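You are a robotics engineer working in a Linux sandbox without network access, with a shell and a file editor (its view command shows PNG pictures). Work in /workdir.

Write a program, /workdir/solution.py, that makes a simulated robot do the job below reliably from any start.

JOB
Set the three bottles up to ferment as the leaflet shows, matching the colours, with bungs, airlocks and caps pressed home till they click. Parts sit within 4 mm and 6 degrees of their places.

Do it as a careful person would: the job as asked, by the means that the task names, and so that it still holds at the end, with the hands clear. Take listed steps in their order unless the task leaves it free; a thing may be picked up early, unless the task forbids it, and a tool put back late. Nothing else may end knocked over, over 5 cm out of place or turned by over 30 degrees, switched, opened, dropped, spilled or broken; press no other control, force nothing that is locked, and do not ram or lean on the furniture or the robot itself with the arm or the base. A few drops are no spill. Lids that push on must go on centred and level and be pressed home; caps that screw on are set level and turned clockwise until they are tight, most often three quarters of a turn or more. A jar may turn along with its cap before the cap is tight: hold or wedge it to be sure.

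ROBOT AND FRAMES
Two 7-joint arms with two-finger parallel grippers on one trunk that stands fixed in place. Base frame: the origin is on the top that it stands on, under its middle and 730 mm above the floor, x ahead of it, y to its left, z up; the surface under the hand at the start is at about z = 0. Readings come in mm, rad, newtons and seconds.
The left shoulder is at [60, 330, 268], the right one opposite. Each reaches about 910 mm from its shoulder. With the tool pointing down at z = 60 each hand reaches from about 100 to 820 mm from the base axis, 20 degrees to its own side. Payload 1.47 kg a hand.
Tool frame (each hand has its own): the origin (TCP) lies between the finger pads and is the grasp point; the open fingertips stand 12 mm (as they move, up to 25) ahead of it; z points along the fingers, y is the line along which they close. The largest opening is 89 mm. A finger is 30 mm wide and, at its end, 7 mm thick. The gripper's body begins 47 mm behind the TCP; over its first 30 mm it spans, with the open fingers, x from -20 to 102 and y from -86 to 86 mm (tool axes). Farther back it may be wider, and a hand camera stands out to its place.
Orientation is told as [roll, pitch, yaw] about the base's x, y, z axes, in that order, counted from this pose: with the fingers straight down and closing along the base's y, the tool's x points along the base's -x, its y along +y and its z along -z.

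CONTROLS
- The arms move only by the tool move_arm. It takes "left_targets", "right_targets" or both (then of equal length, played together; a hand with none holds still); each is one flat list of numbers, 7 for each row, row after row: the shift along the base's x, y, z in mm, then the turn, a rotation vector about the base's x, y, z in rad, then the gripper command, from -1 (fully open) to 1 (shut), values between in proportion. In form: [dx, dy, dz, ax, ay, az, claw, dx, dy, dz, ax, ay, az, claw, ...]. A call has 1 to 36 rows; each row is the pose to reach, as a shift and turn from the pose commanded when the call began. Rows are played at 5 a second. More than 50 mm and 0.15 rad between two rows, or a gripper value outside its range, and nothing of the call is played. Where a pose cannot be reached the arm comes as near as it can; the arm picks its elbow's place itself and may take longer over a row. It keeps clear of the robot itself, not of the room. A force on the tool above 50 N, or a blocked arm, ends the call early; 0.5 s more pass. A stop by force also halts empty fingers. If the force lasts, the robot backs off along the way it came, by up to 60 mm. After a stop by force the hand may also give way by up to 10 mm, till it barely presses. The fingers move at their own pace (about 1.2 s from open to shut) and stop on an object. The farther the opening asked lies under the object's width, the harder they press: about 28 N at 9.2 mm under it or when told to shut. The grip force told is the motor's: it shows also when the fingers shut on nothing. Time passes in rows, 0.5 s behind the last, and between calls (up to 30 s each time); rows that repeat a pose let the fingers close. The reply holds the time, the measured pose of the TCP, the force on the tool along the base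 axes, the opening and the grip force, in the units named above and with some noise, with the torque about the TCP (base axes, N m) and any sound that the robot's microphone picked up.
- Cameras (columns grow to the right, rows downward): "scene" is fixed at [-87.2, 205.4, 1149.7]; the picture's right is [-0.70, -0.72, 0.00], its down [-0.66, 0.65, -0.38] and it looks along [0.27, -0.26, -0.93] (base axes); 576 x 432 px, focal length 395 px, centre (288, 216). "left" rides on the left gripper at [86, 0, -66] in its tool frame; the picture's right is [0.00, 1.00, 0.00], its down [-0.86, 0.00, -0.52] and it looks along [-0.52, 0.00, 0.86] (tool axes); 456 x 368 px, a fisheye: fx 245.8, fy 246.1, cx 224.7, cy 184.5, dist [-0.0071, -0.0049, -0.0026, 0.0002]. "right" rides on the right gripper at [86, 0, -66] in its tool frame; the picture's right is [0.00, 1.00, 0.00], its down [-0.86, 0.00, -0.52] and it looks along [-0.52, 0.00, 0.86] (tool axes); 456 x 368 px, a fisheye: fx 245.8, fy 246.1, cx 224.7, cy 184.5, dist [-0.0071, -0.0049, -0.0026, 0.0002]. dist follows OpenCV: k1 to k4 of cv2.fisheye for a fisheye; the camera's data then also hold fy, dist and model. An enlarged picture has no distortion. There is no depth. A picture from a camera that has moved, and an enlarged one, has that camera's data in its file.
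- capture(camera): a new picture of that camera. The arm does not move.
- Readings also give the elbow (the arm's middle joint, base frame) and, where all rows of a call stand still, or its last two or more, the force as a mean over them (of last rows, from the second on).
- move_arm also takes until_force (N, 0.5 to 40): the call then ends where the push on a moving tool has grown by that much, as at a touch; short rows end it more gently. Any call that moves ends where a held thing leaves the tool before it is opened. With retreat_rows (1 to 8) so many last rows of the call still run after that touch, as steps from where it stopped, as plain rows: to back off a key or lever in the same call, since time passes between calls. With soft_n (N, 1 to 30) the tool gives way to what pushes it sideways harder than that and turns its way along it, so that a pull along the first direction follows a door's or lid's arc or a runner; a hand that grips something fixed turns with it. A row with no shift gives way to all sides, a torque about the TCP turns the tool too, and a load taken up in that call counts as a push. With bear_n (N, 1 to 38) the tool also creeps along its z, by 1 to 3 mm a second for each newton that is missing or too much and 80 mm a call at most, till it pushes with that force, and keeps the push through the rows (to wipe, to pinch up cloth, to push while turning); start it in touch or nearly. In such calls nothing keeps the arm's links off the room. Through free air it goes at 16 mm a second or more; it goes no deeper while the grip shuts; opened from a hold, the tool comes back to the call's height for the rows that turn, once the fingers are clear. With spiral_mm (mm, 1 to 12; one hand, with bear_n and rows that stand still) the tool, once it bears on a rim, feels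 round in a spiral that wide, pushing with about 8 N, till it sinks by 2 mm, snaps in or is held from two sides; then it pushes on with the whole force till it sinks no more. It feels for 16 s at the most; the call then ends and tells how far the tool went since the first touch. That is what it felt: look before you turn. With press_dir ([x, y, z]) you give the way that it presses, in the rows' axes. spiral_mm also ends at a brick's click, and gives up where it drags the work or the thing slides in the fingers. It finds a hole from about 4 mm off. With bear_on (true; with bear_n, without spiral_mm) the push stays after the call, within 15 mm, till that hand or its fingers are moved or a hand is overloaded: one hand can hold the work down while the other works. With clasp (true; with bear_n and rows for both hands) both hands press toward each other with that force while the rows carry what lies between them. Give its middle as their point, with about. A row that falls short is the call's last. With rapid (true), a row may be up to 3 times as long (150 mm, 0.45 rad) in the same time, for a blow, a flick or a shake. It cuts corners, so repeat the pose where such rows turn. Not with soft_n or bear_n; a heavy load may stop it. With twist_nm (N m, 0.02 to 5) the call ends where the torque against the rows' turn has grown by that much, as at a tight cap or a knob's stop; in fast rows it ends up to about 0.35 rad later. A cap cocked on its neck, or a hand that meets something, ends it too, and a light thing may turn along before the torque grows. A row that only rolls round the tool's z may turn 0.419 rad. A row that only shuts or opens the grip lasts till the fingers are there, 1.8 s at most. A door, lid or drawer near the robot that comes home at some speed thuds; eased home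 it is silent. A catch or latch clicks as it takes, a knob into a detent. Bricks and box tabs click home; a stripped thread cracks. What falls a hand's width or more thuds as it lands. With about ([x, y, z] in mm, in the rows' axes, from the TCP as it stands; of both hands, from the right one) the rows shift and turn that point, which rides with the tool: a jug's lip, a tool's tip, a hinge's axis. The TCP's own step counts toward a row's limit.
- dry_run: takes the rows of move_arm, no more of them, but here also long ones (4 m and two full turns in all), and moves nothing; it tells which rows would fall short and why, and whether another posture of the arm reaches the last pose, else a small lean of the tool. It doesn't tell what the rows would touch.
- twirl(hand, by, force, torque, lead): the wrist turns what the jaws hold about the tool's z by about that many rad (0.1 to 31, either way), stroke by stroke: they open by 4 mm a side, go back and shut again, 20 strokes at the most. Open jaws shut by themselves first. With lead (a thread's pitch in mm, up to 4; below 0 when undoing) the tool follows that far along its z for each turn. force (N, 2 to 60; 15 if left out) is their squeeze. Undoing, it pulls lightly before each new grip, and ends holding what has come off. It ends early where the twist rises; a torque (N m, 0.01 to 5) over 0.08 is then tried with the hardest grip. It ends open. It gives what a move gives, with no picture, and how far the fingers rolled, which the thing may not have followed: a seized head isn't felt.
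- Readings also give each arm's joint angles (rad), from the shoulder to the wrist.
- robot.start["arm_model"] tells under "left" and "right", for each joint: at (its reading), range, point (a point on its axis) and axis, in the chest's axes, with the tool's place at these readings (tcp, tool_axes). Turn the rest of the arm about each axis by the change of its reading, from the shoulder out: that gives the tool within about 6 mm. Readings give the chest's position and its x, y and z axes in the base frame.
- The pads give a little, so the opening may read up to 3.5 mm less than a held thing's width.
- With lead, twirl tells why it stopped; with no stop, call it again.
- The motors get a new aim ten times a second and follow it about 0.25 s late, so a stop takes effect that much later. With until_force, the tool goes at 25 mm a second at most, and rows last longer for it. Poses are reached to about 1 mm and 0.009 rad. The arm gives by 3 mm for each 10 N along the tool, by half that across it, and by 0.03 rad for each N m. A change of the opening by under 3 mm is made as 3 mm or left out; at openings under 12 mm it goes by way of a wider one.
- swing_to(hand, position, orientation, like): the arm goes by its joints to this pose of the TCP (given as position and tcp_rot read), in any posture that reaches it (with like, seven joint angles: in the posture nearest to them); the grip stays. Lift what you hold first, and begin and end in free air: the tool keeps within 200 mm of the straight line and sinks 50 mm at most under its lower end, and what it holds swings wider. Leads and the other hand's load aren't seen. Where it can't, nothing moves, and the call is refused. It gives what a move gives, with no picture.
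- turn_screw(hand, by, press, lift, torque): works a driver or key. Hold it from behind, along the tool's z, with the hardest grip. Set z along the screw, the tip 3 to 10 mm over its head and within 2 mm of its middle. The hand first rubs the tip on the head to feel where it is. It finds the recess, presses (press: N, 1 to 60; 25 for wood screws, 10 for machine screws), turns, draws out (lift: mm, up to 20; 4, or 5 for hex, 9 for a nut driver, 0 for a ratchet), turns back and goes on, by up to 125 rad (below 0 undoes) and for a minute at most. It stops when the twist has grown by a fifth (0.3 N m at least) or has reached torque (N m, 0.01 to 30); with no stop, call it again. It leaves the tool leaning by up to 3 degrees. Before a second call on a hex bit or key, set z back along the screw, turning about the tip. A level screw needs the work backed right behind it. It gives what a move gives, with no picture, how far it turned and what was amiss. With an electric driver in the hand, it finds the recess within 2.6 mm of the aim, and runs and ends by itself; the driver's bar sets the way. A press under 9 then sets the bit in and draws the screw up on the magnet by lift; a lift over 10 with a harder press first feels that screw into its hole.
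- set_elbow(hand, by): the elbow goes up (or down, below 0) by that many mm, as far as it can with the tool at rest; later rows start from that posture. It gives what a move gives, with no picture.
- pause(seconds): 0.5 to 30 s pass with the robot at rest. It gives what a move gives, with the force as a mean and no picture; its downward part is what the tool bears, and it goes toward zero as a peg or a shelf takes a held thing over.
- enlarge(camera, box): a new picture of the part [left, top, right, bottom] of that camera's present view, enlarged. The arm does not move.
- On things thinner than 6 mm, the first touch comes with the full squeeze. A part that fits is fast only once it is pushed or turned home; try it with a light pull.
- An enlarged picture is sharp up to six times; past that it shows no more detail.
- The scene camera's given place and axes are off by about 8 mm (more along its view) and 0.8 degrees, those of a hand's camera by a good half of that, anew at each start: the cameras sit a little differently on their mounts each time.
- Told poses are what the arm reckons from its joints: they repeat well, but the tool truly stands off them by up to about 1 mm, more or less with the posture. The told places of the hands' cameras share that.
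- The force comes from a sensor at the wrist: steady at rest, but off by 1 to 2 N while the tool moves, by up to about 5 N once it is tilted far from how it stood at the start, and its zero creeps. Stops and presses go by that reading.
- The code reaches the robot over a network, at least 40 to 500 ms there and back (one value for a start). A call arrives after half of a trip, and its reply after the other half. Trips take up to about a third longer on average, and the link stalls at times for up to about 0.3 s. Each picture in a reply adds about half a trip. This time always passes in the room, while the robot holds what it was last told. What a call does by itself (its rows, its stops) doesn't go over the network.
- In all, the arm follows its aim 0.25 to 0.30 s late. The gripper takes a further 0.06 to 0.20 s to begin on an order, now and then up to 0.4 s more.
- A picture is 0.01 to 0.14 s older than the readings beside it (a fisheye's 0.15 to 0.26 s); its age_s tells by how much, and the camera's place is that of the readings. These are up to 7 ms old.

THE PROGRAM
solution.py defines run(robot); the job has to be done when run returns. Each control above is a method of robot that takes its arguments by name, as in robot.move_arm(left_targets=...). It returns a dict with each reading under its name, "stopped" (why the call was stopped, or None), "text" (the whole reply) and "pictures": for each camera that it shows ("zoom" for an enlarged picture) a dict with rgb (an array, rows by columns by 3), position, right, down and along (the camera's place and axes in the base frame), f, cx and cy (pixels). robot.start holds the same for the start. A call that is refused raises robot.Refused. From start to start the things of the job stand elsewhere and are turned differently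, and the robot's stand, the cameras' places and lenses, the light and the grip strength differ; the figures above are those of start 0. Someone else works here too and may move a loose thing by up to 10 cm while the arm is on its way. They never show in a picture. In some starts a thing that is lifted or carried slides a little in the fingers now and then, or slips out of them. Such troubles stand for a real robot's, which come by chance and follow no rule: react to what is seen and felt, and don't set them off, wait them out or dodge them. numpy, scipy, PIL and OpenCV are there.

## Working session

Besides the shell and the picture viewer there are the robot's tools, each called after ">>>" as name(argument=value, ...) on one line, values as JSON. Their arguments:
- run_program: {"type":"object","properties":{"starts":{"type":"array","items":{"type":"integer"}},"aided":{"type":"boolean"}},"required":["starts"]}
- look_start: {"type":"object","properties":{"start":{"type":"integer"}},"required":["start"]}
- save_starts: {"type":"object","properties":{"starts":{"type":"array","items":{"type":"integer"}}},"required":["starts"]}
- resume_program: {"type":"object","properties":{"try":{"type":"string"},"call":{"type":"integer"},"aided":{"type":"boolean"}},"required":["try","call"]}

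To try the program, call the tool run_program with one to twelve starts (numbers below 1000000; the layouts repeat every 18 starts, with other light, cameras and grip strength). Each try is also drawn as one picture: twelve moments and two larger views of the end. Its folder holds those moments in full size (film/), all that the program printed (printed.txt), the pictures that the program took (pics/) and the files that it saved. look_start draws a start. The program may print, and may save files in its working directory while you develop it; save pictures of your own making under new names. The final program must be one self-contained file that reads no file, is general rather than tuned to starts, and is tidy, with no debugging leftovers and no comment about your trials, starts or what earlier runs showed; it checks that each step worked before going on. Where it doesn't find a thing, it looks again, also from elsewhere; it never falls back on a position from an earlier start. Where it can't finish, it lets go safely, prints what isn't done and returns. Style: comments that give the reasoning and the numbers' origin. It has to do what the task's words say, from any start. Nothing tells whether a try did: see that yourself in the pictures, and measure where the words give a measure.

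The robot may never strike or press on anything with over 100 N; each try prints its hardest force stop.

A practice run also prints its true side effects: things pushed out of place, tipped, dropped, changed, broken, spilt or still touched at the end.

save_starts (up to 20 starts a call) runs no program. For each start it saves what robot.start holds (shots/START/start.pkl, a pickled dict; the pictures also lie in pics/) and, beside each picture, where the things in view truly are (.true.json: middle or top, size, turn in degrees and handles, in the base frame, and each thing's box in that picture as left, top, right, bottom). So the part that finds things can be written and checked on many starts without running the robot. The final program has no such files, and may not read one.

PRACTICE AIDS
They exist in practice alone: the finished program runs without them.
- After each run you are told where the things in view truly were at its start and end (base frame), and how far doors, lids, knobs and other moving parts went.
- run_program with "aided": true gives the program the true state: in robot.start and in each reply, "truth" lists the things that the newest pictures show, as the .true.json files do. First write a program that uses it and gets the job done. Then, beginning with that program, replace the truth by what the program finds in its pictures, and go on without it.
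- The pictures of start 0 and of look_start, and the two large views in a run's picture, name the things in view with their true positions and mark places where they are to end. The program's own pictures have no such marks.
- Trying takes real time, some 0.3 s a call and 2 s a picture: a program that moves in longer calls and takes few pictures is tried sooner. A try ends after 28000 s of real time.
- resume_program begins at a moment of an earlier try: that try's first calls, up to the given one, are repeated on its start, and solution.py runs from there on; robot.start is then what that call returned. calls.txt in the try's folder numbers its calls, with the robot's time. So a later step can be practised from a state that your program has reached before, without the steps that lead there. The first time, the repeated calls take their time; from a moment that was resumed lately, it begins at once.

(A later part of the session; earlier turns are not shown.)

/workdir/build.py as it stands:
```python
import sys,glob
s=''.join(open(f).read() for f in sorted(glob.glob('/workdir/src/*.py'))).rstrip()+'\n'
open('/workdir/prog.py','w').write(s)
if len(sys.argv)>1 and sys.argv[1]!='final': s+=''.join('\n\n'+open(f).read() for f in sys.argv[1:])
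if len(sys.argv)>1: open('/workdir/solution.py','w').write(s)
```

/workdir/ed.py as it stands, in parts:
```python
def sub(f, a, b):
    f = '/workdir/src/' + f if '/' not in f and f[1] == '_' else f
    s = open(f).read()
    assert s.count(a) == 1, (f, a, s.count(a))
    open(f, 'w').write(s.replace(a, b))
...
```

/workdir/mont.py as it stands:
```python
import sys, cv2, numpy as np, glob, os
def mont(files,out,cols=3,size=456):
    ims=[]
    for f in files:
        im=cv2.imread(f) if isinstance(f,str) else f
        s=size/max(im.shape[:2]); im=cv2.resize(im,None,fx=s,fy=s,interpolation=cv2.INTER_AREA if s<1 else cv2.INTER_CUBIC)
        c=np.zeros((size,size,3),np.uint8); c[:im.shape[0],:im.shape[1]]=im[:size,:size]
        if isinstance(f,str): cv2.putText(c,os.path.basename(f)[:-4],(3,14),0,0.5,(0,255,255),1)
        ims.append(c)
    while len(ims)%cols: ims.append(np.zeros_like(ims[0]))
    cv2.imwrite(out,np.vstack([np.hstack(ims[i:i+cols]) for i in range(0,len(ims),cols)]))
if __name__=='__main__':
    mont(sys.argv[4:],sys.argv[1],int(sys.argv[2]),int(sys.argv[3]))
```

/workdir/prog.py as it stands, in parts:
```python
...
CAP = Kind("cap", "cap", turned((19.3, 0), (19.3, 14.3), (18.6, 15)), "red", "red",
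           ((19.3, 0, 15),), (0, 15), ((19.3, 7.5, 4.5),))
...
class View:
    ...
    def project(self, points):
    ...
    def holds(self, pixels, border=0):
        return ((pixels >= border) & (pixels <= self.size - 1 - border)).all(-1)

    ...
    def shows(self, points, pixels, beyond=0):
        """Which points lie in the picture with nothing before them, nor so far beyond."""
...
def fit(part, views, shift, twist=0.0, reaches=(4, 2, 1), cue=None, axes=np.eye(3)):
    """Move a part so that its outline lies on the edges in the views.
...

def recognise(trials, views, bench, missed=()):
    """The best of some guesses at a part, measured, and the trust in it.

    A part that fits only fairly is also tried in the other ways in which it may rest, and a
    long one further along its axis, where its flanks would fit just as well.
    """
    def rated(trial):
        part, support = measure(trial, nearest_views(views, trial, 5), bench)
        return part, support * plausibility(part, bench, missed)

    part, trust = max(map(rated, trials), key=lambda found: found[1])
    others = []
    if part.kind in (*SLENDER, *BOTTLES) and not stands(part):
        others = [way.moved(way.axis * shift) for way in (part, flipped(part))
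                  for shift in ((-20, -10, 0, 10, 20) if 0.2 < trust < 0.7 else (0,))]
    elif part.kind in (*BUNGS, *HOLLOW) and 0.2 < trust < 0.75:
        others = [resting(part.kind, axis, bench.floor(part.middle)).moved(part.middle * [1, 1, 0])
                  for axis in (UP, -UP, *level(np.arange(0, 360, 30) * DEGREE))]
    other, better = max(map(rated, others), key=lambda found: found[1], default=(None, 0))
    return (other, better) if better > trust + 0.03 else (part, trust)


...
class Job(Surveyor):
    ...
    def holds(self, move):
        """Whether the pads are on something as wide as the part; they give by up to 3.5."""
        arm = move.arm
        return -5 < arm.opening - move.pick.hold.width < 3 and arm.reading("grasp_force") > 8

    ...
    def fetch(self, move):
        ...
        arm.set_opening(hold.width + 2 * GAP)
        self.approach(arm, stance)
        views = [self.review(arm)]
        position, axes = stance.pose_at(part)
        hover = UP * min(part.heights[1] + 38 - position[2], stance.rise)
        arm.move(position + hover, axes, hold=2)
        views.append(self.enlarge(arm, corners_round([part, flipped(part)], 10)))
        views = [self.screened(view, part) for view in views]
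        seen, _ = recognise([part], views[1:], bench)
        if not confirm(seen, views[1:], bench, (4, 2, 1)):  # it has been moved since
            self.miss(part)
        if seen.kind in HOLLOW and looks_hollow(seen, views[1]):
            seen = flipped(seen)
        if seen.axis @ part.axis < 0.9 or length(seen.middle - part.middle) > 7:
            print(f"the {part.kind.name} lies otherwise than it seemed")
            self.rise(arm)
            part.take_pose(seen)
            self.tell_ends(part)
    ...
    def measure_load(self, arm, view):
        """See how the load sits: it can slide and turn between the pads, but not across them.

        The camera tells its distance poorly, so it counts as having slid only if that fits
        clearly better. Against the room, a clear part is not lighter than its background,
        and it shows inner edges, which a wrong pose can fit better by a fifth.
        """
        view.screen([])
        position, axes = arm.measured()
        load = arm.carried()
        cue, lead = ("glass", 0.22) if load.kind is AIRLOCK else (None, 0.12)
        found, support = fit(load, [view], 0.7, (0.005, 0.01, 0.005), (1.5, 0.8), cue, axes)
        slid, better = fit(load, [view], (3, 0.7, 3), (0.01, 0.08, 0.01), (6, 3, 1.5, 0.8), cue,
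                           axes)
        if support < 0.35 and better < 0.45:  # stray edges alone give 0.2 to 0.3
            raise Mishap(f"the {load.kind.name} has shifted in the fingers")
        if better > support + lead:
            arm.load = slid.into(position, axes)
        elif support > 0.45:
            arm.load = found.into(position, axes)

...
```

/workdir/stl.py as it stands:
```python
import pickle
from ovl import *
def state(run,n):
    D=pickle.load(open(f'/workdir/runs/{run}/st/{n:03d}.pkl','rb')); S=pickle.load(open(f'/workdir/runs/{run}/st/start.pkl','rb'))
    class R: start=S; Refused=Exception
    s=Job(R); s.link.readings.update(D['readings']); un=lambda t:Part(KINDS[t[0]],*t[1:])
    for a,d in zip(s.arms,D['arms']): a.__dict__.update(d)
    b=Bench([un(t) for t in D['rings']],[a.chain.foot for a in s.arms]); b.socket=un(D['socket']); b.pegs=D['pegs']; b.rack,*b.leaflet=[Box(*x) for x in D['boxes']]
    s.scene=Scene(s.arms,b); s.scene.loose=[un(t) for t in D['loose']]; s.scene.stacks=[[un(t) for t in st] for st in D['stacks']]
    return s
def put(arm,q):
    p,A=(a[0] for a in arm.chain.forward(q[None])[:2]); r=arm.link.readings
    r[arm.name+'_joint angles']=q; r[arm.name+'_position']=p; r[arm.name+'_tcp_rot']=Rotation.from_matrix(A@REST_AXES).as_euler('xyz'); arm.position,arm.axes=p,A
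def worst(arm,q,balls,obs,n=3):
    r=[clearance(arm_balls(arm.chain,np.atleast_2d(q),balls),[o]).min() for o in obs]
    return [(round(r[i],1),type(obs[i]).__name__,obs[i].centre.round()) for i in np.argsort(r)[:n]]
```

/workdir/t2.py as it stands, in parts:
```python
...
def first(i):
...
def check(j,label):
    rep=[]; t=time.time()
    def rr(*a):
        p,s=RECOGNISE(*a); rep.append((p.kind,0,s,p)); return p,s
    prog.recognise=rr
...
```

View /workdir/v.png

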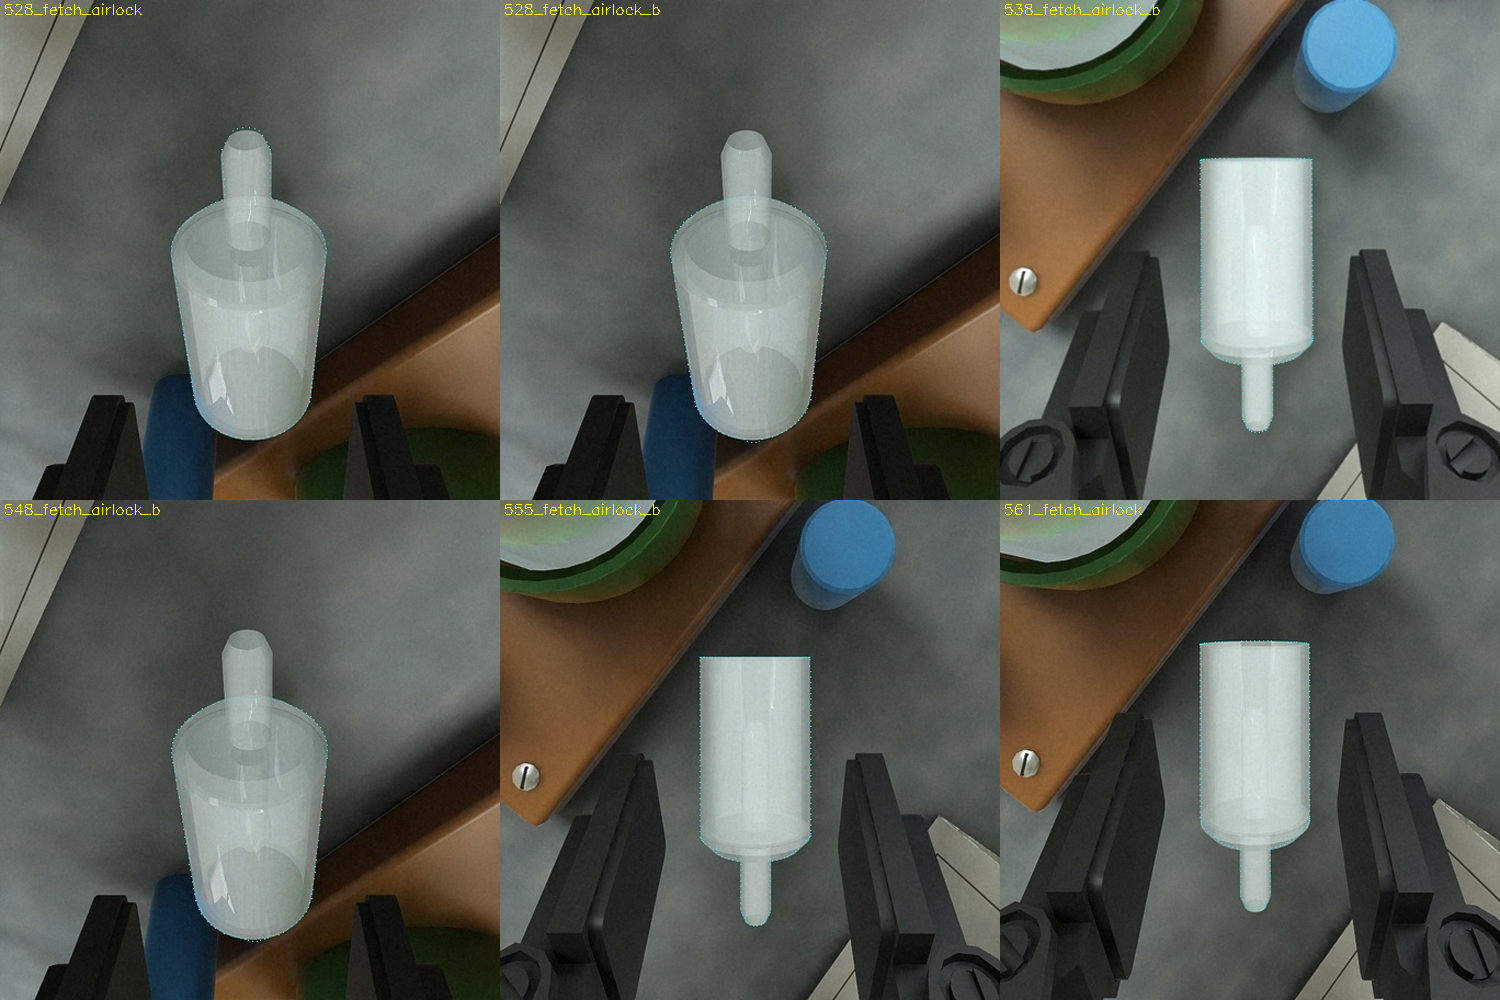

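```bash
cd /workdir; export OMP_NUM_THREADS=1; cat > p1.py <<'E'
from ed import *
sub('f_find','def recognise(trials, views, bench, missed=()):','def recognise(trials, views, bench, missed=(), lead=0.03):')
sub('f_find','''    long one further along its axis, where its flanks would fit just as well.
''','''    long one further along its axis, where its flanks would fit just as well. Such another
    way has to fit better by the lead.
''')
sub('f_find','if better > trust + 0.03 else','if better > trust + lead else')
sub('i_job','''        seen, _ = recognise([part], views[1:], bench)
''','''        # In a single picture, an airlock turned round may hide its stem and fit just as well.
        seen, _ = recognise([part], views[1:], bench, lead=0.1)
''')
sub('i_job','''        slid, better = fit(load, [view], (3, 0.7, 3)''','''        if support < 0.45 and fit(load, [view], 0.7, 0, (1.5, 0.8), "glass", axes)[1] > 0.6:
            return  # its edges are in place; it is only seen against a thing of its own colour
        slid, better = fit(load, [view], (3, 0.7, 3)''')
E
cat ed.py; python3 p1.py; python3 build.py; sed -i 's/def rr(\*a):/def rr(*a,**k):/; s/RECOGNISE(\*a)/RECOGNISE(*a,**k)/' t2.py; (python3 t2.py 10 11 12 13 14 15 16 17 > o2.txt 2>&1 &); cat > t39.py <<'E'
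from t2 import *
j=first(7); check(j,7)
for kind,_,trust,p in j.rep:
    if kind is CAP: print(p.middle,p.axis,trust)
print([(x['name'],x['centre'],x['tilt']) for x in j.truth if np.hypot(x['centre'][0]-197,x['centre'][1]+361)<150])
ims=[]
for v in j.views:
    u=v.project(np.array([197,-361,8.]))
    if v.holds(u,5):
        im=v.rgb[...,::-1].copy(); cv2.circle(im,tuple(int(a) for a in u),18,(255,255,0),1); P=np.array([[197,-361,8.]])
        cv2.putText(im,str(v.shows(P,u[None],1000)),(5,20),0,0.6,(0,255,255),1); cv2.imwrite(f'v/{len(ims)}.png',im); ims.append(f'v/{len(ims)}.png')
import os; os.system('python3 mont.py v.png 4 380 '+' '.join(ims[:12]))
E
python3 t39.py 2>&1 | cut -c1-400
```

```text
def sub(f, a, b):
    f = '/workdir/src/' + f if '/' not in f and f[1] == '_' else f
    s = open(f).read()
    assert s.count(a) == 1, (f, a, s.count(a))
    open(f, 'w').write(s.replace(a, b))
def between(f, a, b, new):
    f = '/workdir/src/' + f if '/' not in f and f[1] == '_' else f
    s = open(f).read(); assert s.count(a) == 1, (f, a, s.count(a)); i = s.index(a); j = s.index(b, i + 1) if b else len(s)
    open(f, 'w').write(s[:i] + new + s[j:])
7 15/16 29s cid 0.00/0.46 [MISSING dust cap [197.0, -361.0, 8.0] 0]
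[ 494.97 -114.86    7.46] [-0. -0.  1.] 0.9029632330873653
[ 477.24 -299.74    7.62] [ 0. -0.  1.] 0.9101651648816819
[ 477.25 -299.78    7.58] [ 0. -0.  1.] 0.9399711462313347
[ 476.36 -299.1     7.77] [-0.  0.  1.] 0.9276742682892465
[ 478.12 -280.84   19.21] [0.82 0.58 0.  ] 0.14241403328987562
[ 483.19 -103.34   19.26] [1.   0.01 0.  ] 0.14303287232399522
[ 465.44 -282.61   26.78] [-0.77  0.6  -0.21] 0.1781197793587608
[ 492.8  -100.88   19.25] [0.66 0.75 0.  ] 0.18207094390323428
[('airlock float', [171.0, -273.0, 24.0], 0), ('airlock float', [284.0, -351.0, 24.0], 0), ('airlock', [206.0, -354.0, 31.0], 90), ('dust cap', [197.0, -361.0, 8.0], 0)]Traceback (most recent call last):
  File "/workdir/p1.py", line 2, in <module>
    sub('f_find','def recognise(trials, views, bench, missed=()):','def recognise(trials, views, bench, missed=(), lead=0.03):')
    ~~~^^^^^^^^^^^^^^^^^^^^^^^^^^^^^^^^^^^^^^^^^^^^^^^^^^^^^^^^^^^^^^^^^^^^^^^^^^^^^^^^^^^^^^^^^^^^^^^^^^^^^^^^^^^^^^^^^^^^^^^^^
  File "/workdir/ed.py", line 3, in sub
    s = open(f).read()
        ~~~~^^^
FileNotFoundError: [Errno 2] No such file or directory: '/workdir/src/f_find'
```

View /workdir/v.png

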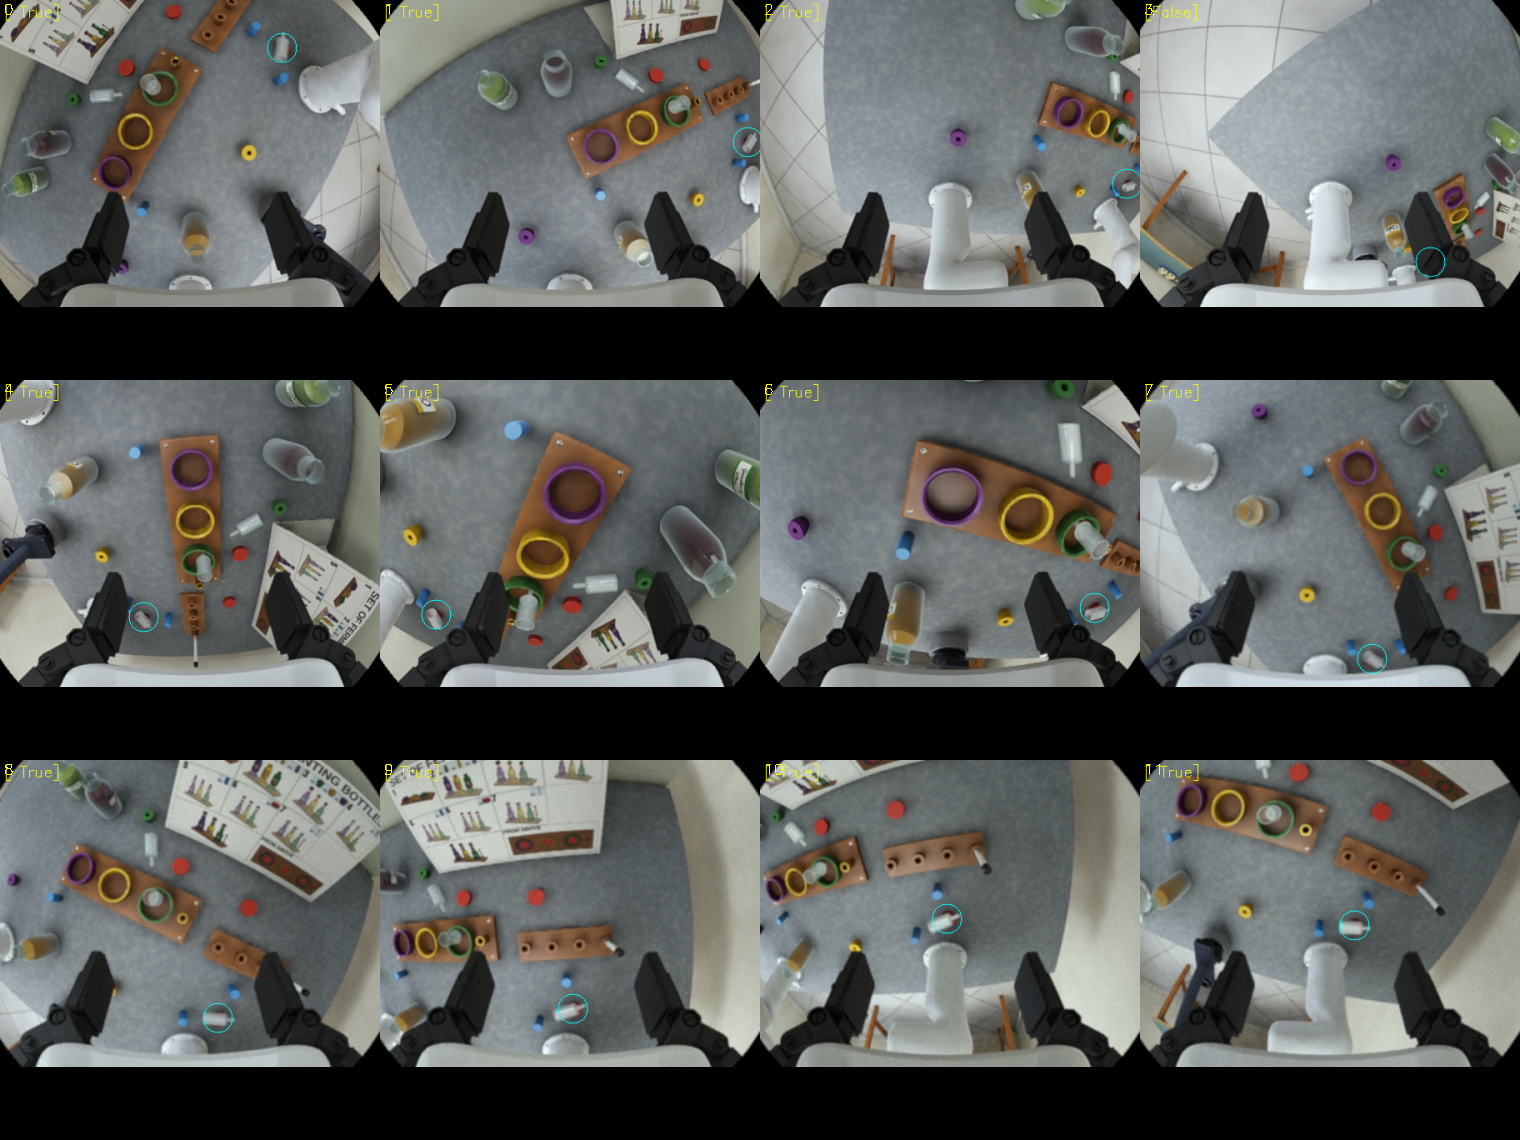

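```bash
cd /workdir; export OMP_NUM_THREADS=1; sed -i "s/'f_find'/'f_find.py'/; s/'i_job'/'i_job.py'/" p1.py; python3 p1.py && python3 build.py tail_dev.py; awk 'length>100' src/*.py; sleep 240; cat o2.txt | cut -c1-220; cat t8.py | head -40
```

```text
10 16/16 27s
11 16/16 34s cid 0.00/0.44 [WRONG gooseberry bottle 0.00/0.30 [ 4. -4.  0.] at [ 69. 214.  75.] tilt 0/0] air 0.00/0.52
12 16/16 25s
13 16/16 25s air 0.00/0.60 air 0.00/0.56
14 16/16 24s cid 0.00/0.57
15 16/16 24s [WRONG plum bottle 0.00/0.34 [ 5. -1. -0.] at [259. 398.  75.] tilt 0/0]
16 16/16 30s plu 0.00/0.56 cid 0.00/0.54 goo 0.00/0.53 air 0.00/0.54 air 0.00/0.55
17 16/16 26s cid 0.00/0.55 goo 0.00/0.46 air 0.00/0.59
# offline planning test on found parts, with routes
from dl import *
from stl import put, worst
import prog
K={k.name:k for k in BOTTLES+BUNGS+RINGS+[AIRLOCK,FLOAT,CAP,THERMOMETER]}
def setup(i):
    if not os.path.exists(f'v/start{i}.pkl'):
        D=pickle.load(open(RUNS[i]+'/data.pkl','rb')); pickle.dump({**D['start'],'pictures':{'left':None,'right':None}},open(f'v/start{i}.pkl','wb'))
    class R: start=pickle.load(open(f'v/start{i}.pkl','rb')); Refused=Exception
    j=Job(R); B0,found=pickle.load(open(f'v/found{i}.pkl','rb'))
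    B=Bench([Part(K[r.kind.name],r.origin) for r in B0.rings],B0.feet); B.leaflet,B.rack,B.pegs=B0.leaflet,B0.rack,B0.pegs
    S=j.scene=Scene(j.arms,B); S.loose=[Part(K[p.kind.name],p.origin,p.axis) for p,s in found if s>.3]
    if i==7 and sum(p.kind is CAP for p in S.loose)<3: S.loose.append(Part(CAP,np.array([206,-354,0.])))
    for a in j.arms: put(a,a.parked)
    return j,S
import os
def say(m,i):
    t=[np.degrees(heading_and_tilt(poses_at(p,[s.hold],np.array([s.heading]))[1][0])[1]) for p,s in ((m.part,m.pick),(m.target,m.place))]
    return f"{m.part.kind.name[:3]}{m.arm.name[0].upper()}>{'%d'%i if i is not None else '(%d,%d,%d)'%(*m.target.middle[:2],np.degrees(angle_between(m.target.axis,UP)).round())}:{m.cost:.0f}"+(f"/{t[0]:.0f},{t[1]:.0f}" if max(np.abs(t))>3 else '')+(f"h{m.pick.hold.contact}" if m.pick.hold.cost else '')
def go(j,arm,q):
    if np.abs(q-arm.posture).max()<0.05: return ''
    J=Journey(arm,q,j.obstacles(arm)); flag=[]; ww=J.winding_way
    def w(): t=time.time(); r=ww(); flag.append('~%.0fs'%(time.time()-t)); return r
    J.winding_way=w; st=J.way(); put(arm,q)
    return ' NOWAY' if st is None else ''.join(flag)
def simulate(j,S,routes=True,limit=30):
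    out=[]
    while S.undone() and len(out)<limit:
        try: m,i=S.next_move()
        except Mishap as e: out.append('FAIL '+str(e)+str([(p.middle.round(),p.axis.round(1)) for p in S.loose if p.kind is S.undone()[0][0][0]])); break
        s=say(m,i); a=m.arm; o=j.other(a)
        if routes:
            a.asked_opening=a.link.readings[a.name+'_width']=m.pick.hold.width+9
            s+=go(j,o,o.parked)+go(j,a,m.pick.posture)
        S.loose.remove(m.part); S.memo.clear()
        if routes: a.load=m.pick.hold.part; s+=go(j,a,m.place.posture); a.load=None
        out.append(s)
        if i is None: S.loose.append(replace(m.target,detours=m.part.detours+1,vetted=True))
        else: S.stacks[i].append(S.target(m.part.kind,i,SEATS[m.part.kind.family].home))
    return out
```

```bash
cd /workdir; export OMP_NUM_THREADS=1; (python3 t8.py 0 1 2 3 4 5 6 7 8 > o1.txt 2>&1 &); timeout 570 python3 t8.py 9 10 11 12 13 14 15 16 17 > o2.txt 2>&1; cat o1.txt o2.txt | cut -c1-420
```

```text
0 88s airL>(595,30,90):5h69 airL>(395,230,90):2 pluL>0:2 cidL>1:2 gooR>2:2 yelR>1:2 greR>2:3 purR>0:4/15,15 airL>0:8/45,-45 airR>1:9/45,-45 airR>2:11/30,-60 floL>0:5 floR>2:6/-15,-15h42~0s floR>1:7/-15,-15h42 capL>2:4~1s capL>0:12/-30,-30h7.5 capR>(170,-145,0):12/-38,-38h7.5 capL>1:3~1s theR>3:3/-15,-15
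1 81s gooL>2:2 cidL>1:2 pluL>0:2 yelL>1:3 greL>2:3 purL>0:6/-15,-15 airR>0:9/43,-45 airL>2:9/45,-45h60 airR>1:12/45,-45h69 floR>2:4 floL>0:4 floR>1:6/-15,-15h42 capR>1:3 capL>2:4 capL>0:6/15,15h7.5 theR>3:3/-15,-15
2 110s airR>(170,30,90):7h38.5 pluL>0:2 gooL>2:2 cidL>1:5/-15,-15 purR>0:3 yelR>1:3 greR>2:4/-15,-15 airL>1:10/45,-45 airL>0:11/30,-60 airR>(570,80,90):11/30,30h50 airL>2:8/45,-45 floL>1:4 floL>0:4 floR>2:5 capL>0:3 capR>1:5 capR>2:7/-15,-15h7.5 theR>3:3/-15,-15
3 69s pluL>0:2 cidL>1:3 gooL>2:4 greL>2:3 yelR>1:4/15,15~1s purL>0:6/-15,-15 airR>1:8/45,-45 airR>2:10/45,-45h60 airL>0:13/30,-60h50 floL>0:4 floR>2:5 floL>1:13/-30,-30h42 capL>0:3 capL>1:3 capL>2:11/-30,-30h7.5 theR>3:3/-15,-15
4 92s gooR>2:2 cidL>1:2 pluL>0:4/-15,-15 greR>2:3 yelR>1:4/-15,-15 purR>0:10/30,30~1s~2s airR>1:11/-30,60 airR>2:15/-30,60h50 airR>(470,30,90):13h38.5 airL>0:8/45,-45 floR>0:4 floR>1:6/-15,-15h42 floR>2:13/-30,-30h42 capR>0:3 capR>1:7/-15,-15h7.5 capR>2:13/-30,-30h7.5 theR>3:3/-15,-15
5 112s pluL>0:2 cidR>1:2 gooL>2:3 greL>2:3 yelL>1:3 purL>0:3 airR>2:10/45,-45h60 airR>0:12/30,-60 airR>(170,5,90):7/15,15h50 airL>1:9/45,-45 floL>0:4 floR>1:4 floR>2:4 capR>2:3 capL>0:5 capR>1:7/-15,-15h7.5 theR>3:3/-15,-15
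9 137s airL>(545,305,90):3 pluL>0:3 cidL>1:3 gooL>2:3 yelL>1:3 purL>0:3 greR>2:10/-30,-30~0s airL>0:7/45,-45 airR>1:13/-30,60 airL>(395,-195,90):7h32 airR>2:8/45,-45 floL>0:4 floL>1:4 floR>2:7/-15,-15h42 capR>2:3 capR>1:3 capL>0:12/-30,-30h7.5 theL>3:3/-15,-15
10 172s pluL>0:2 gooL>2:2 cidL>1:3 greL>2:3 purL>0:5 yelR>1:11/-30,-30~0s airR>2:9/45,-45 airL>(570,230,90):5h32 airL>0:10/60,-30h60 airR>(195,130,90):2~0s airR>1:12/-30,60~0s floR>2:4 floL>0:4 floR>1:7/-15,-15h42~0s capR>2:3 capL>0:6/-15,-15h7.5 capL>1:11/-30,-30h7.5 theL>3:3/-15,-15
11 113s pluL>0:2 cidL>1:4/-15,-15 gooL>2:5/-15,-15 yelR>1:3 greR>2:4 purR>0:5/15,15 airL>0:11/45,-45h69 airR>1:11/-30,60 airL>(220,-120,90):3h50 airL>2:11/45,-45h40~1s~3s floL>1:4 floL>2:4 floL>0:4 capL>0:3 capL>1:3 capL>2:3 theR>3:3/-15,-15
12 111s cidL>1:2 pluL>0:2 gooL>2:4 purL>0:3 greR>2:3 yelR>1:5/-15,-15 airR>2:10/45,-45h50 airL>0:11/30,-60 airL>(570,255,90):5/-15,-15h50 airL>1:9/45,-45h69 floL>0:4 floL>1:6/-15,-15h42 floR>2:6/-15,-15h42 capR>2:3 capL>0:5 capL>1:5/-15,-15h7.5 theL>3:3/-15,-15
```

```bash
cd /workdir; export OMP_NUM_THREADS=1; timeout 570 python3 t8.py 13 14 15 16 17 > o2.txt 2>&1; tail -3 o1.txt | cut -c1-420; cat o2.txt | cut -c1-420; pgrep -f t8.py
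```

```text
6 111s pluL>0:2 cidL>1:2 gooL>2:2 purL>0:3 yelL>1:3 greR>2:10/-30,-30~0s airR>0:9/45,-45 airR>2:12/43,-45h40 airL>(570,130,90):4/15,15 airL>1:8/45,-45 floL>0:4 floR>2:4 floR>1:4 capR>2:3 capR>1:3 capL>0:3 theR>3:3/-15,-15
7 112s airL>(220,5,90):9/-60,30 pluL>0:2 gooL>2:2 cidR>1:2 yelL>1:3 greR>2:3 purR>0:5/15,15 airL>1:9/45,-45 airR>2:10/51,-38 airL>0:12/30,-60h50 floR>1:4 floR>2:7/-15,-15h42 floL>0:12/-30,-30h42~0s capR>2:3 capL>0:5h7.5 capL>1:12/-30,-30h7.5 theR>3:3/-15,-15
8 112s airR>(295,-420,90):9h5 gooL>2:2 pluL>0:4 cidL>1:4/-15,-15 yelL>1:2 purL>0:3 greL>2:4/-15,-15 airL>1:8/45,-45 airL>0:12/30,-60h50 airR>(295,-420,90):5/-15,-15 airL>2:8/45,-45 floL>1:4 floL>0:5 floR>2:6/-15,-15h42 capR>0:3 capR>2:3 capR>1:8/-15,-15h7.5 theR>3:3/-15,-15
13 117s cidL>1:2 pluL>0:2 gooL>2:2 purL>0:3 yelR>1:4/15,15 greR>2:10/30,30 airR>1:10/45,-45h60 airL>0:14/30,-60h50 airR>(220,-95,90):5 airR>2:11/45,-45 floR>2:4 floR>1:4 floL>0:4 capR>1:3 capL>0:4~0s capR>2:4 theR>3:3/-15,-15
14 97s pluL>0:2 gooL>2:2 cidL>1:5/-15,-15 greR>2:3 purL>0:3 yelL>1:4 airR>1:10/45,-45 airR>2:12/45,-45h40~1s airR>(220,-20,90):5/-15,-15 airR>0:8/45,-45 floL>0:4 floR>2:5 floR>1:6/-15,-15h42 capR>1:3 capR>2:3 capL>0:12/-30,-30h7.5~1s theR>3:3/-15,-15
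15 75s airL>(495,255,90):8h38.5 gooL>2:2 cidL>1:2 pluL>0:3 greL>2:3 yelL>1:3 purL>0:6/15,15 airL>0:7/45,-45 airR>1:9/45,-45 airR>2:14/30,-60h50 floL>1:4 floL>2:4 floL>0:8/-15,-15h42 capL>0:3 capR>2:3 capL>1:6/15,15h7.5 theR>3:3/-15,-15
16 124s pluL>0:2 gooL>2:4/-15,-15 cidL>1:4/-15,-15 yelL>1:2 greL>2:3 purR>0:3 airR>2:12/45,-30h40 airL>1:12/-30,60h50 airL>(220,80,90):3/-15,-15 airR>0:11/30,-60 floR>1:4 floL>0:4 floR>2:5h42 capR>2:3 capL>1:3 capL>0:5/15,15h7.5 theR>3:3/-15,-15
```

>>> run_program(starts=[340,341,342,350,348], aided=false)

```text
start 340: the program ran to its end; ended at 93 s after 22 calls; force stops 0; side effects: none; picture: runs/030_start340/film.png
truly, at the start (base frame, mm): plum wine bottle middle [412.0, 351.0, 75.0], turned 128.0 degrees; airlock float middle [269.0, -171.0, 24.0], turned -70.0 degrees; cider bottle middle [156.0, 213.0, 75.0], turned 153.0 degrees; airlock float middle [478.0, 61.0, 24.0], turned -133.0 degrees; gooseberry wine bottle middle [226.0, 325.0, 75.0], turned -83.0 degrees; airlock float middle [252.0, -27.0, 24.0], turned 115.0 degrees; thermometer middle [398.0, -467.0, 84.0], turned -62.0 degrees; purple bung middle [234.0, 160.0, 15.0], turned -179.0 degrees; airlock middle [172.0, 4.0, 16.0], turned -159.0 degrees; dust cap middle [191.0, -202.0, 8.0], turned 94.0 degrees; yellow bung middle [470.0, 256.0, 15.0], turned -153.0 degrees; airlock middle [134.0, -140.0, 16.0], turned -67.0 degrees; dust cap middle [479.0, -390.0, 8.0], turned 47.0 degrees; green bung middle [478.0, 182.0, 15.0], turned 71.0 degrees; airlock middle [401.0, -336.0, 19.0], turned 58.0 degrees; dust cap middle [205.0, -95.0, 8.0], turned 86.0 degrees
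truly, at the end (base frame, mm): plum wine bottle middle [412.0, 351.0, 75.0], turned 128.0 degrees; airlock float middle [269.0, -171.0, 24.0], turned -70.0 degrees; cider bottle middle [156.0, 213.0, 75.0], turned 153.0 degrees; airlock float middle [478.0, 61.0, 24.0], turned -133.0 degrees; gooseberry wine bottle middle [226.0, 325.0, 75.0], turned -83.0 degrees; airlock float middle [252.0, -27.0, 24.0], turned 115.0 degrees; thermometer middle [398.0, -467.0, 84.0], turned -62.0 degrees; purple bung middle [234.0, 160.0, 15.0], turned -179.0 degrees; airlock middle [172.0, 4.0, 16.0], turned -159.0 degrees; dust cap middle [191.0, -202.0, 8.0], turned 94.0 degrees; yellow bung middle [470.0, 256.0, 15.0], turned -153.0 degrees; airlock middle [134.0, -140.0, 16.0], turned -67.0 degrees; dust cap middle [479.0, -390.0, 8.0], turned 47.0 degrees; green bung middle [478.0, 182.0, 15.0], turned 71.0 degrees; airlock middle [401.0, -336.0, 19.0], turned 58.0 degrees; dust cap middle [205.0, -95.0, 8.0], turned 86.0 degrees
the left arm has no clear way
the left arm has no clear way
the left arm has no clear way
the left arm has no clear way
the left arm has no clear way
the left arm has no clear way
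the left arm has no clear way
the left arm has no clear way
the left arm has no clear way
the left arm has no clear way
not done: everything, as the top could not be surveyed

start 341: the program ran to its end; ended at 1209 s after 626 calls; force stops 0; side effects: none; picture: runs/030_start341/film.png
truly, at the start (base frame, mm): plum wine bottle middle [340.0, 382.0, 75.0], turned -50.0 degrees; airlock float middle [456.0, 169.0, 24.0], turned 112.0 degrees; cider bottle middle [168.0, 214.0, 75.0], turned 30.0 degrees; airlock float middle [193.0, 30.0, 24.0], turned 176.0 degrees; gooseberry wine bottle middle [257.0, 530.0, 75.0], turned 123.0 degrees; airlock float middle [187.0, 120.0, 24.0], turned -105.0 degrees; thermometer middle [345.0, -321.0, 84.0], turned -93.0 degrees; purple bung middle [594.0, 143.0, 15.0], turned -150.0 degrees; airlock middle [264.0, 14.0, 16.0], turned -85.0 degrees; dust cap middle [181.0, -338.0, 8.0], turned 37.0 degrees; yellow bung middle [461.0, 381.0, 15.0], turned -51.0 degrees; airlock middle [524.0, 18.0, 16.0], turned 67.0 degrees; dust cap middle [233.0, -86.0, 8.0], turned -164.0 degrees; green bung middle [250.0, 107.0, 15.0], turned -78.0 degrees; airlock middle [203.0, -275.0, 16.0], turned 174.0 degrees; dust cap middle [469.0, -139.0, 8.0], turned -157.0 degrees
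truly, at the end (base frame, mm): plum wine bottle middle [391.0, 204.0, 93.0], turned -79.0 degrees; airlock float middle [392.0, 203.0, 213.0], turned -175.0 degrees; cider bottle middle [390.0, 100.0, 93.0], turned 90.0 degrees; airlock float middle [390.0, 99.0, 213.0], turned 175.0 degrees; gooseberry wine bottle middle [390.0, -5.0, 93.0], turned 63.0 degrees; airlock float middle [389.0, -3.0, 213.0], turned -102.0 degrees; thermometer middle [391.0, -69.0, 90.0], turned -168.0 degrees; purple bung middle [391.0, 204.0, 169.0], turned -140.0 degrees; airlock middle [390.0, -5.0, 201.0], turned -100.0 degrees; dust cap middle [390.0, 100.0, 238.0], turned 22.0 degrees; yellow bung middle [390.0, 100.0, 169.0], turned -66.0 degrees; airlock middle [390.0, 100.0, 201.0], turned -3.0 degrees; dust cap middle [391.0, 204.0, 238.0], turned -119.0 degrees; green bung middle [390.0, -5.0, 169.0], turned -168.0 degrees; airlock middle [391.0, 204.0, 201.0], turned 78.0 degrees; dust cap middle [390.0, -5.0, 238.0], turned -157.0 degrees
taking the plum bottle to the purple ring
taking the gooseberry bottle to the green ring
taking the cider bottle to the yellow ring
taking the yellow bung to the yellow ring
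taking the purple bung to the purple ring
taking the green bung to the green ring
taking the airlock aside
taking the airlock to the yellow ring
taking the airlock aside
taking the airlock to the purple ring
taking the airlock aside
taking the airlock to the green ring
taking the float to the green ring
taking the float to the yellow ring
taking the float to the purple ring
taking the cap to the purple ring
taking the cap to the green ring
taking the cap to the yellow ring
the left arm fell short of a pose
taking the cap to the yellow ring
the left arm fell short of a pose
taking the cap to the yellow ring
taking the thermometer to the socket
done

start 342: the program ran to its end; ended at 877 s after 613 calls; force stops 0; side effects: none; picture: runs/030_start342/film.png
truly, at the start (base frame, mm): plum wine bottle middle [511.0, 117.0, 75.0], turned 16.0 degrees; airlock float middle [276.0, -287.0, 24.0], turned 114.0 degrees; cider bottle middle [562.0, 345.0, 75.0], turned 63.0 degrees; airlock float middle [132.0, 186.0, 24.0], turned -118.0 degrees; gooseberry wine bottle middle [220.0, 168.0, 75.0], turned -90.0 degrees; airlock float middle [429.0, -25.0, 24.0], turned 80.0 degrees; thermometer middle [362.0, -478.0, 84.0], turned -88.0 degrees; purple bung middle [294.0, 288.0, 15.0], turned -39.0 degrees; airlock middle [245.0, -476.0, 16.0], turned -13.0 degrees; dust cap middle [186.0, -169.0, 8.0], turned 47.0 degrees; yellow bung middle [201.0, 75.0, 15.0], turned 17.0 degrees; airlock middle [302.0, -110.0, 34.0], turned 88.0 degrees; dust cap middle [69.0, -62.0, 8.0], turned 95.0 degrees; green bung middle [467.0, 31.0, 15.0], turned -120.0 degrees; airlock middle [381.0, -203.0, 34.0], turned -78.0 degrees; dust cap middle [85.0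, -237.0, 8.0], turned -38.0 degrees
truly, at the end (base frame, mm): plum wine bottle middle [339.0, 54.0, 93.0], turned 1.0 degrees; airlock float middle [340.0, -51.0, 213.0], turned 84.0 degrees; cider bottle middle [340.0, -50.0, 93.0], turned 48.0 degrees; airlock float middle [339.0, -156.0, 213.0], turned -107.0 degrees; gooseberry wine bottle middle [340.0, -155.0, 93.0], turned -90.0 degrees; airlock float middle [340.0, 54.0, 213.0], turned 19.0 degrees; thermometer middle [340.0, -220.0, 90.0], turned -103.0 degrees; purple bung middle [339.0, 54.0, 169.0], turned -68.0 degrees; airlock middle [340.0, -155.0, 201.0], turned -13.0 degrees; dust cap middle [340.0, -50.0, 238.0], turned 108.0 degrees; yellow bung middle [340.0, -50.0, 169.0], turned -13.0 degrees; airlock middle [339.0, 54.0, 201.0], turned 47.0 degrees; dust cap middle [339.0, 54.0, 238.0], turned -10.0 degrees; green bung middle [340.0, -155.0, 169.0], turned -149.0 degrees; airlock middle [340.0, -50.0, 201.0], turned -22.0 degrees; dust cap middle [340.0, -155.0, 238.0], turned -55.0 degrees
taking the airlock aside
taking the airlock aside
taking the plum bottle to the purple ring
taking the cider bottle to the yellow ring
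taking the gooseberry bottle to the green ring
taking the yellow bung to the yellow ring
taking the green bung to the green ring
taking the purple bung to the purple ring
taking the airlock to the purple ring
taking the airlock to the green ring
taking the airlock to the yellow ring
taking the float to the purple ring
taking the float to the green ring
taking the float to the yellow ring
taking the cap to the yellow ring
taking the cap to the purple ring
taking the cap aside
taking the cap to the green ring
taking the thermometer to the socket
done

start 350: the program ran to its end; ended at 1085 s after 663 calls; force stops 0; side effects: none; picture: runs/030_start350/film.png
truly, at the start (base frame, mm): plum wine bottle middle [175.0, 197.0, 75.0], turned -166.0 degrees; airlock float middle [460.0, -99.0, 24.0], turned 135.0 degrees; cider bottle middle [197.0, 294.0, 75.0], turned 151.0 degrees; airlock float middle [303.0, -140.0, 24.0], turned -44.0 degrees; gooseberry wine bottle middle [408.0, 256.0, 75.0], turned -150.0 degrees; airlock float middle [106.0, -36.0, 24.0], turned 150.0 degrees; thermometer middle [426.0, -480.0, 84.0], turned -93.0 degrees; purple bung middle [586.0, 30.0, 15.0], turned -54.0 degrees; airlock middle [249.0, -300.0, 16.0], turned -49.0 degrees; dust cap middle [269.0, -6.0, 8.0], turned 173.0 degrees; yellow bung middle [502.0, 20.0, 15.0], turned -26.0 degrees; airlock middle [439.0, -190.0, 33.0], turned 121.0 degrees; dust cap middle [395.0, -549.0, 8.0], turned -17.0 degrees; green bung middle [145.0, -171.0, 15.0], turned 89.0 degrees; airlock middle [363.0, -279.0, 16.0], turned -77.0 degrees; dust cap middle [182.0, -442.0, 8.0], turned -8.0 degrees
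truly, at the end (base frame, mm): plum wine bottle middle [391.0, 55.0, 93.0], turned -91.0 degrees; airlock float middle [391.0, -155.0, 213.0], turned 105.0 degrees; cider bottle middle [390.0, -51.0, 93.0], turned 29.0 degrees; airlock float middle [389.0, -51.0, 213.0], turned -92.0 degrees; gooseberry wine bottle middle [391.0, -155.0, 93.0], turned -150.0 degrees; airlock float middle [390.0, 54.0, 213.0], turned 13.0 degrees; thermometer middle [389.0, -220.0, 90.0], turned 177.0 degrees; purple bung middle [391.0, 55.0, 169.0], turned -53.0 degrees; airlock middle [390.0, -51.0, 201.0], turned -117.0 degrees; dust cap middle [391.0, 55.0, 238.0], turned -127.0 degrees; yellow bung middle [390.0, -51.0, 169.0], turned -90.0 degrees; airlock middle [391.0, 55.0, 201.0], turned -103.0 degrees; dust cap middle [391.0, -155.0, 238.0], turned 58.0 degrees; green bung middle [391.0, -155.0, 169.0], turned 135.0 degrees; airlock middle [391.0, -155.0, 201.0], turned 72.0 degrees; dust cap middle [390.0, -51.0, 238.0], turned 22.0 degrees
taking the airlock aside
taking the gooseberry bottle to the green ring
taking the plum bottle to the purple ring
taking the cider bottle to the yellow ring
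taking the purple bung to the purple ring
taking the yellow bung to the yellow ring
taking the green bung to the green ring
taking the airlock to the purple ring
taking the airlock to the yellow ring
taking the airlock aside
taking the airlock to the green ring
the airlock is not where it was
taking the airlock aside
taking the airlock to the green ring
taking the float to the yellow ring
taking the float to the purple ring
taking the float to the green ring
taking the cap to the purple ring
taking the cap to the green ring
taking the cap to the yellow ring
taking the thermometer to the socket
done

start 348: the program ran to its end; ended at 1160 s after 745 calls; force stops 0; side effects: none; picture: runs/030_start348/film.png
truly, at the start (base frame, mm): plum wine bottle middle [426.0, 446.0, 75.0], turned -178.0 degrees; airlock float middle [194.0, -96.0, 24.0], turned 53.0 degrees; cider bottle middle [481.0, 323.0, 75.0], turned -93.0 degrees; airlock float middle [181.0, 111.0, 24.0], turned -18.0 degrees; gooseberry wine bottle middle [648.0, 274.0, 75.0], turned 87.0 degrees; airlock float middle [260.0, 179.0, 24.0], turned 163.0 degrees; thermometer middle [457.0, -351.0, 84.0], turned -74.0 degrees; purple bung middle [527.0, 221.0, 15.0], turned 156.0 degrees; airlock middle [155.0, -146.0, 16.0], turned -134.0 degrees; dust cap middle [222.0, 7.0, 8.0], turned -156.0 degrees; yellow bung middle [490.0, 19.0, 15.0], turned 116.0 degrees; airlock middle [335.0, -172.0, 16.0], turned -144.0 degrees; dust cap middle [293.0, -154.0, 8.0], turned 52.0 degrees; green bung middle [195.0, 271.0, 15.0], turned 163.0 degrees; airlock middle [464.0, -166.0, 16.0], turned 73.0 degrees; dust cap middle [249.0, 127.0, 8.0], turned -100.0 degrees
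truly, at the end (base frame, mm): plum wine bottle middle [391.0, 205.0, 93.0], turned -178.0 degrees; airlock float middle [390.0, 205.0, 213.0], turned 70.0 degrees; cider bottle middle [389.0, 100.0, 93.0], turned -105.0 degrees; airlock float middle [390.0, 100.0, 213.0], turned -21.0 degrees; gooseberry wine bottle middle [390.0, -5.0, 93.0], turned 74.0 degrees; airlock float middle [390.0, -6.0, 213.0], turned 88.0 degrees; thermometer middle [390.0, -71.0, 90.0], turned -89.0 degrees; purple bung middle [391.0, 205.0, 169.0], turned -177.0 degrees; airlock middle [389.0, 100.0, 201.0], turned 1.0 degrees; dust cap middle [390.0, -5.0, 238.0], turned -169.0 degrees; yellow bung middle [389.0, 100.0, 169.0], turned 56.0 degrees; airlock middle [390.0, -5.0, 201.0], turned 74.0 degrees; dust cap middle [391.0, 205.0, 238.0], turned 52.0 degrees; green bung middle [390.0, -5.0, 169.0], turned 180.0 degrees; airlock middle [391.0, 205.0, 201.0], turned 96.0 degrees; dust cap middle [389.0, 100.0, 238.0], turned -162.0 degrees
taking the plum bottle to the purple ring
taking the cider bottle to the yellow ring
the left arm fell short of a pose
taking the gooseberry bottle to the green ring
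taking the cider bottle to the yellow ring
taking the purple bung to the purple ring
taking the yellow bung to the yellow ring
taking the green bung to the green ring
taking the airlock to the yellow ring
taking the airlock to the purple ring
stopped in row 5 (right hand): the held thing left the tool
taking the airlock aside
taking the airlock to the purple ring
taking the airlock aside
taking the airlock to the green ring
taking the float to the purple ring
taking the float to the green ring
taking the float to the yellow ring
taking the cap to the yellow ring
taking the cap to the green ring
taking the cap to the purple ring
taking the thermometer to the socket
done
```

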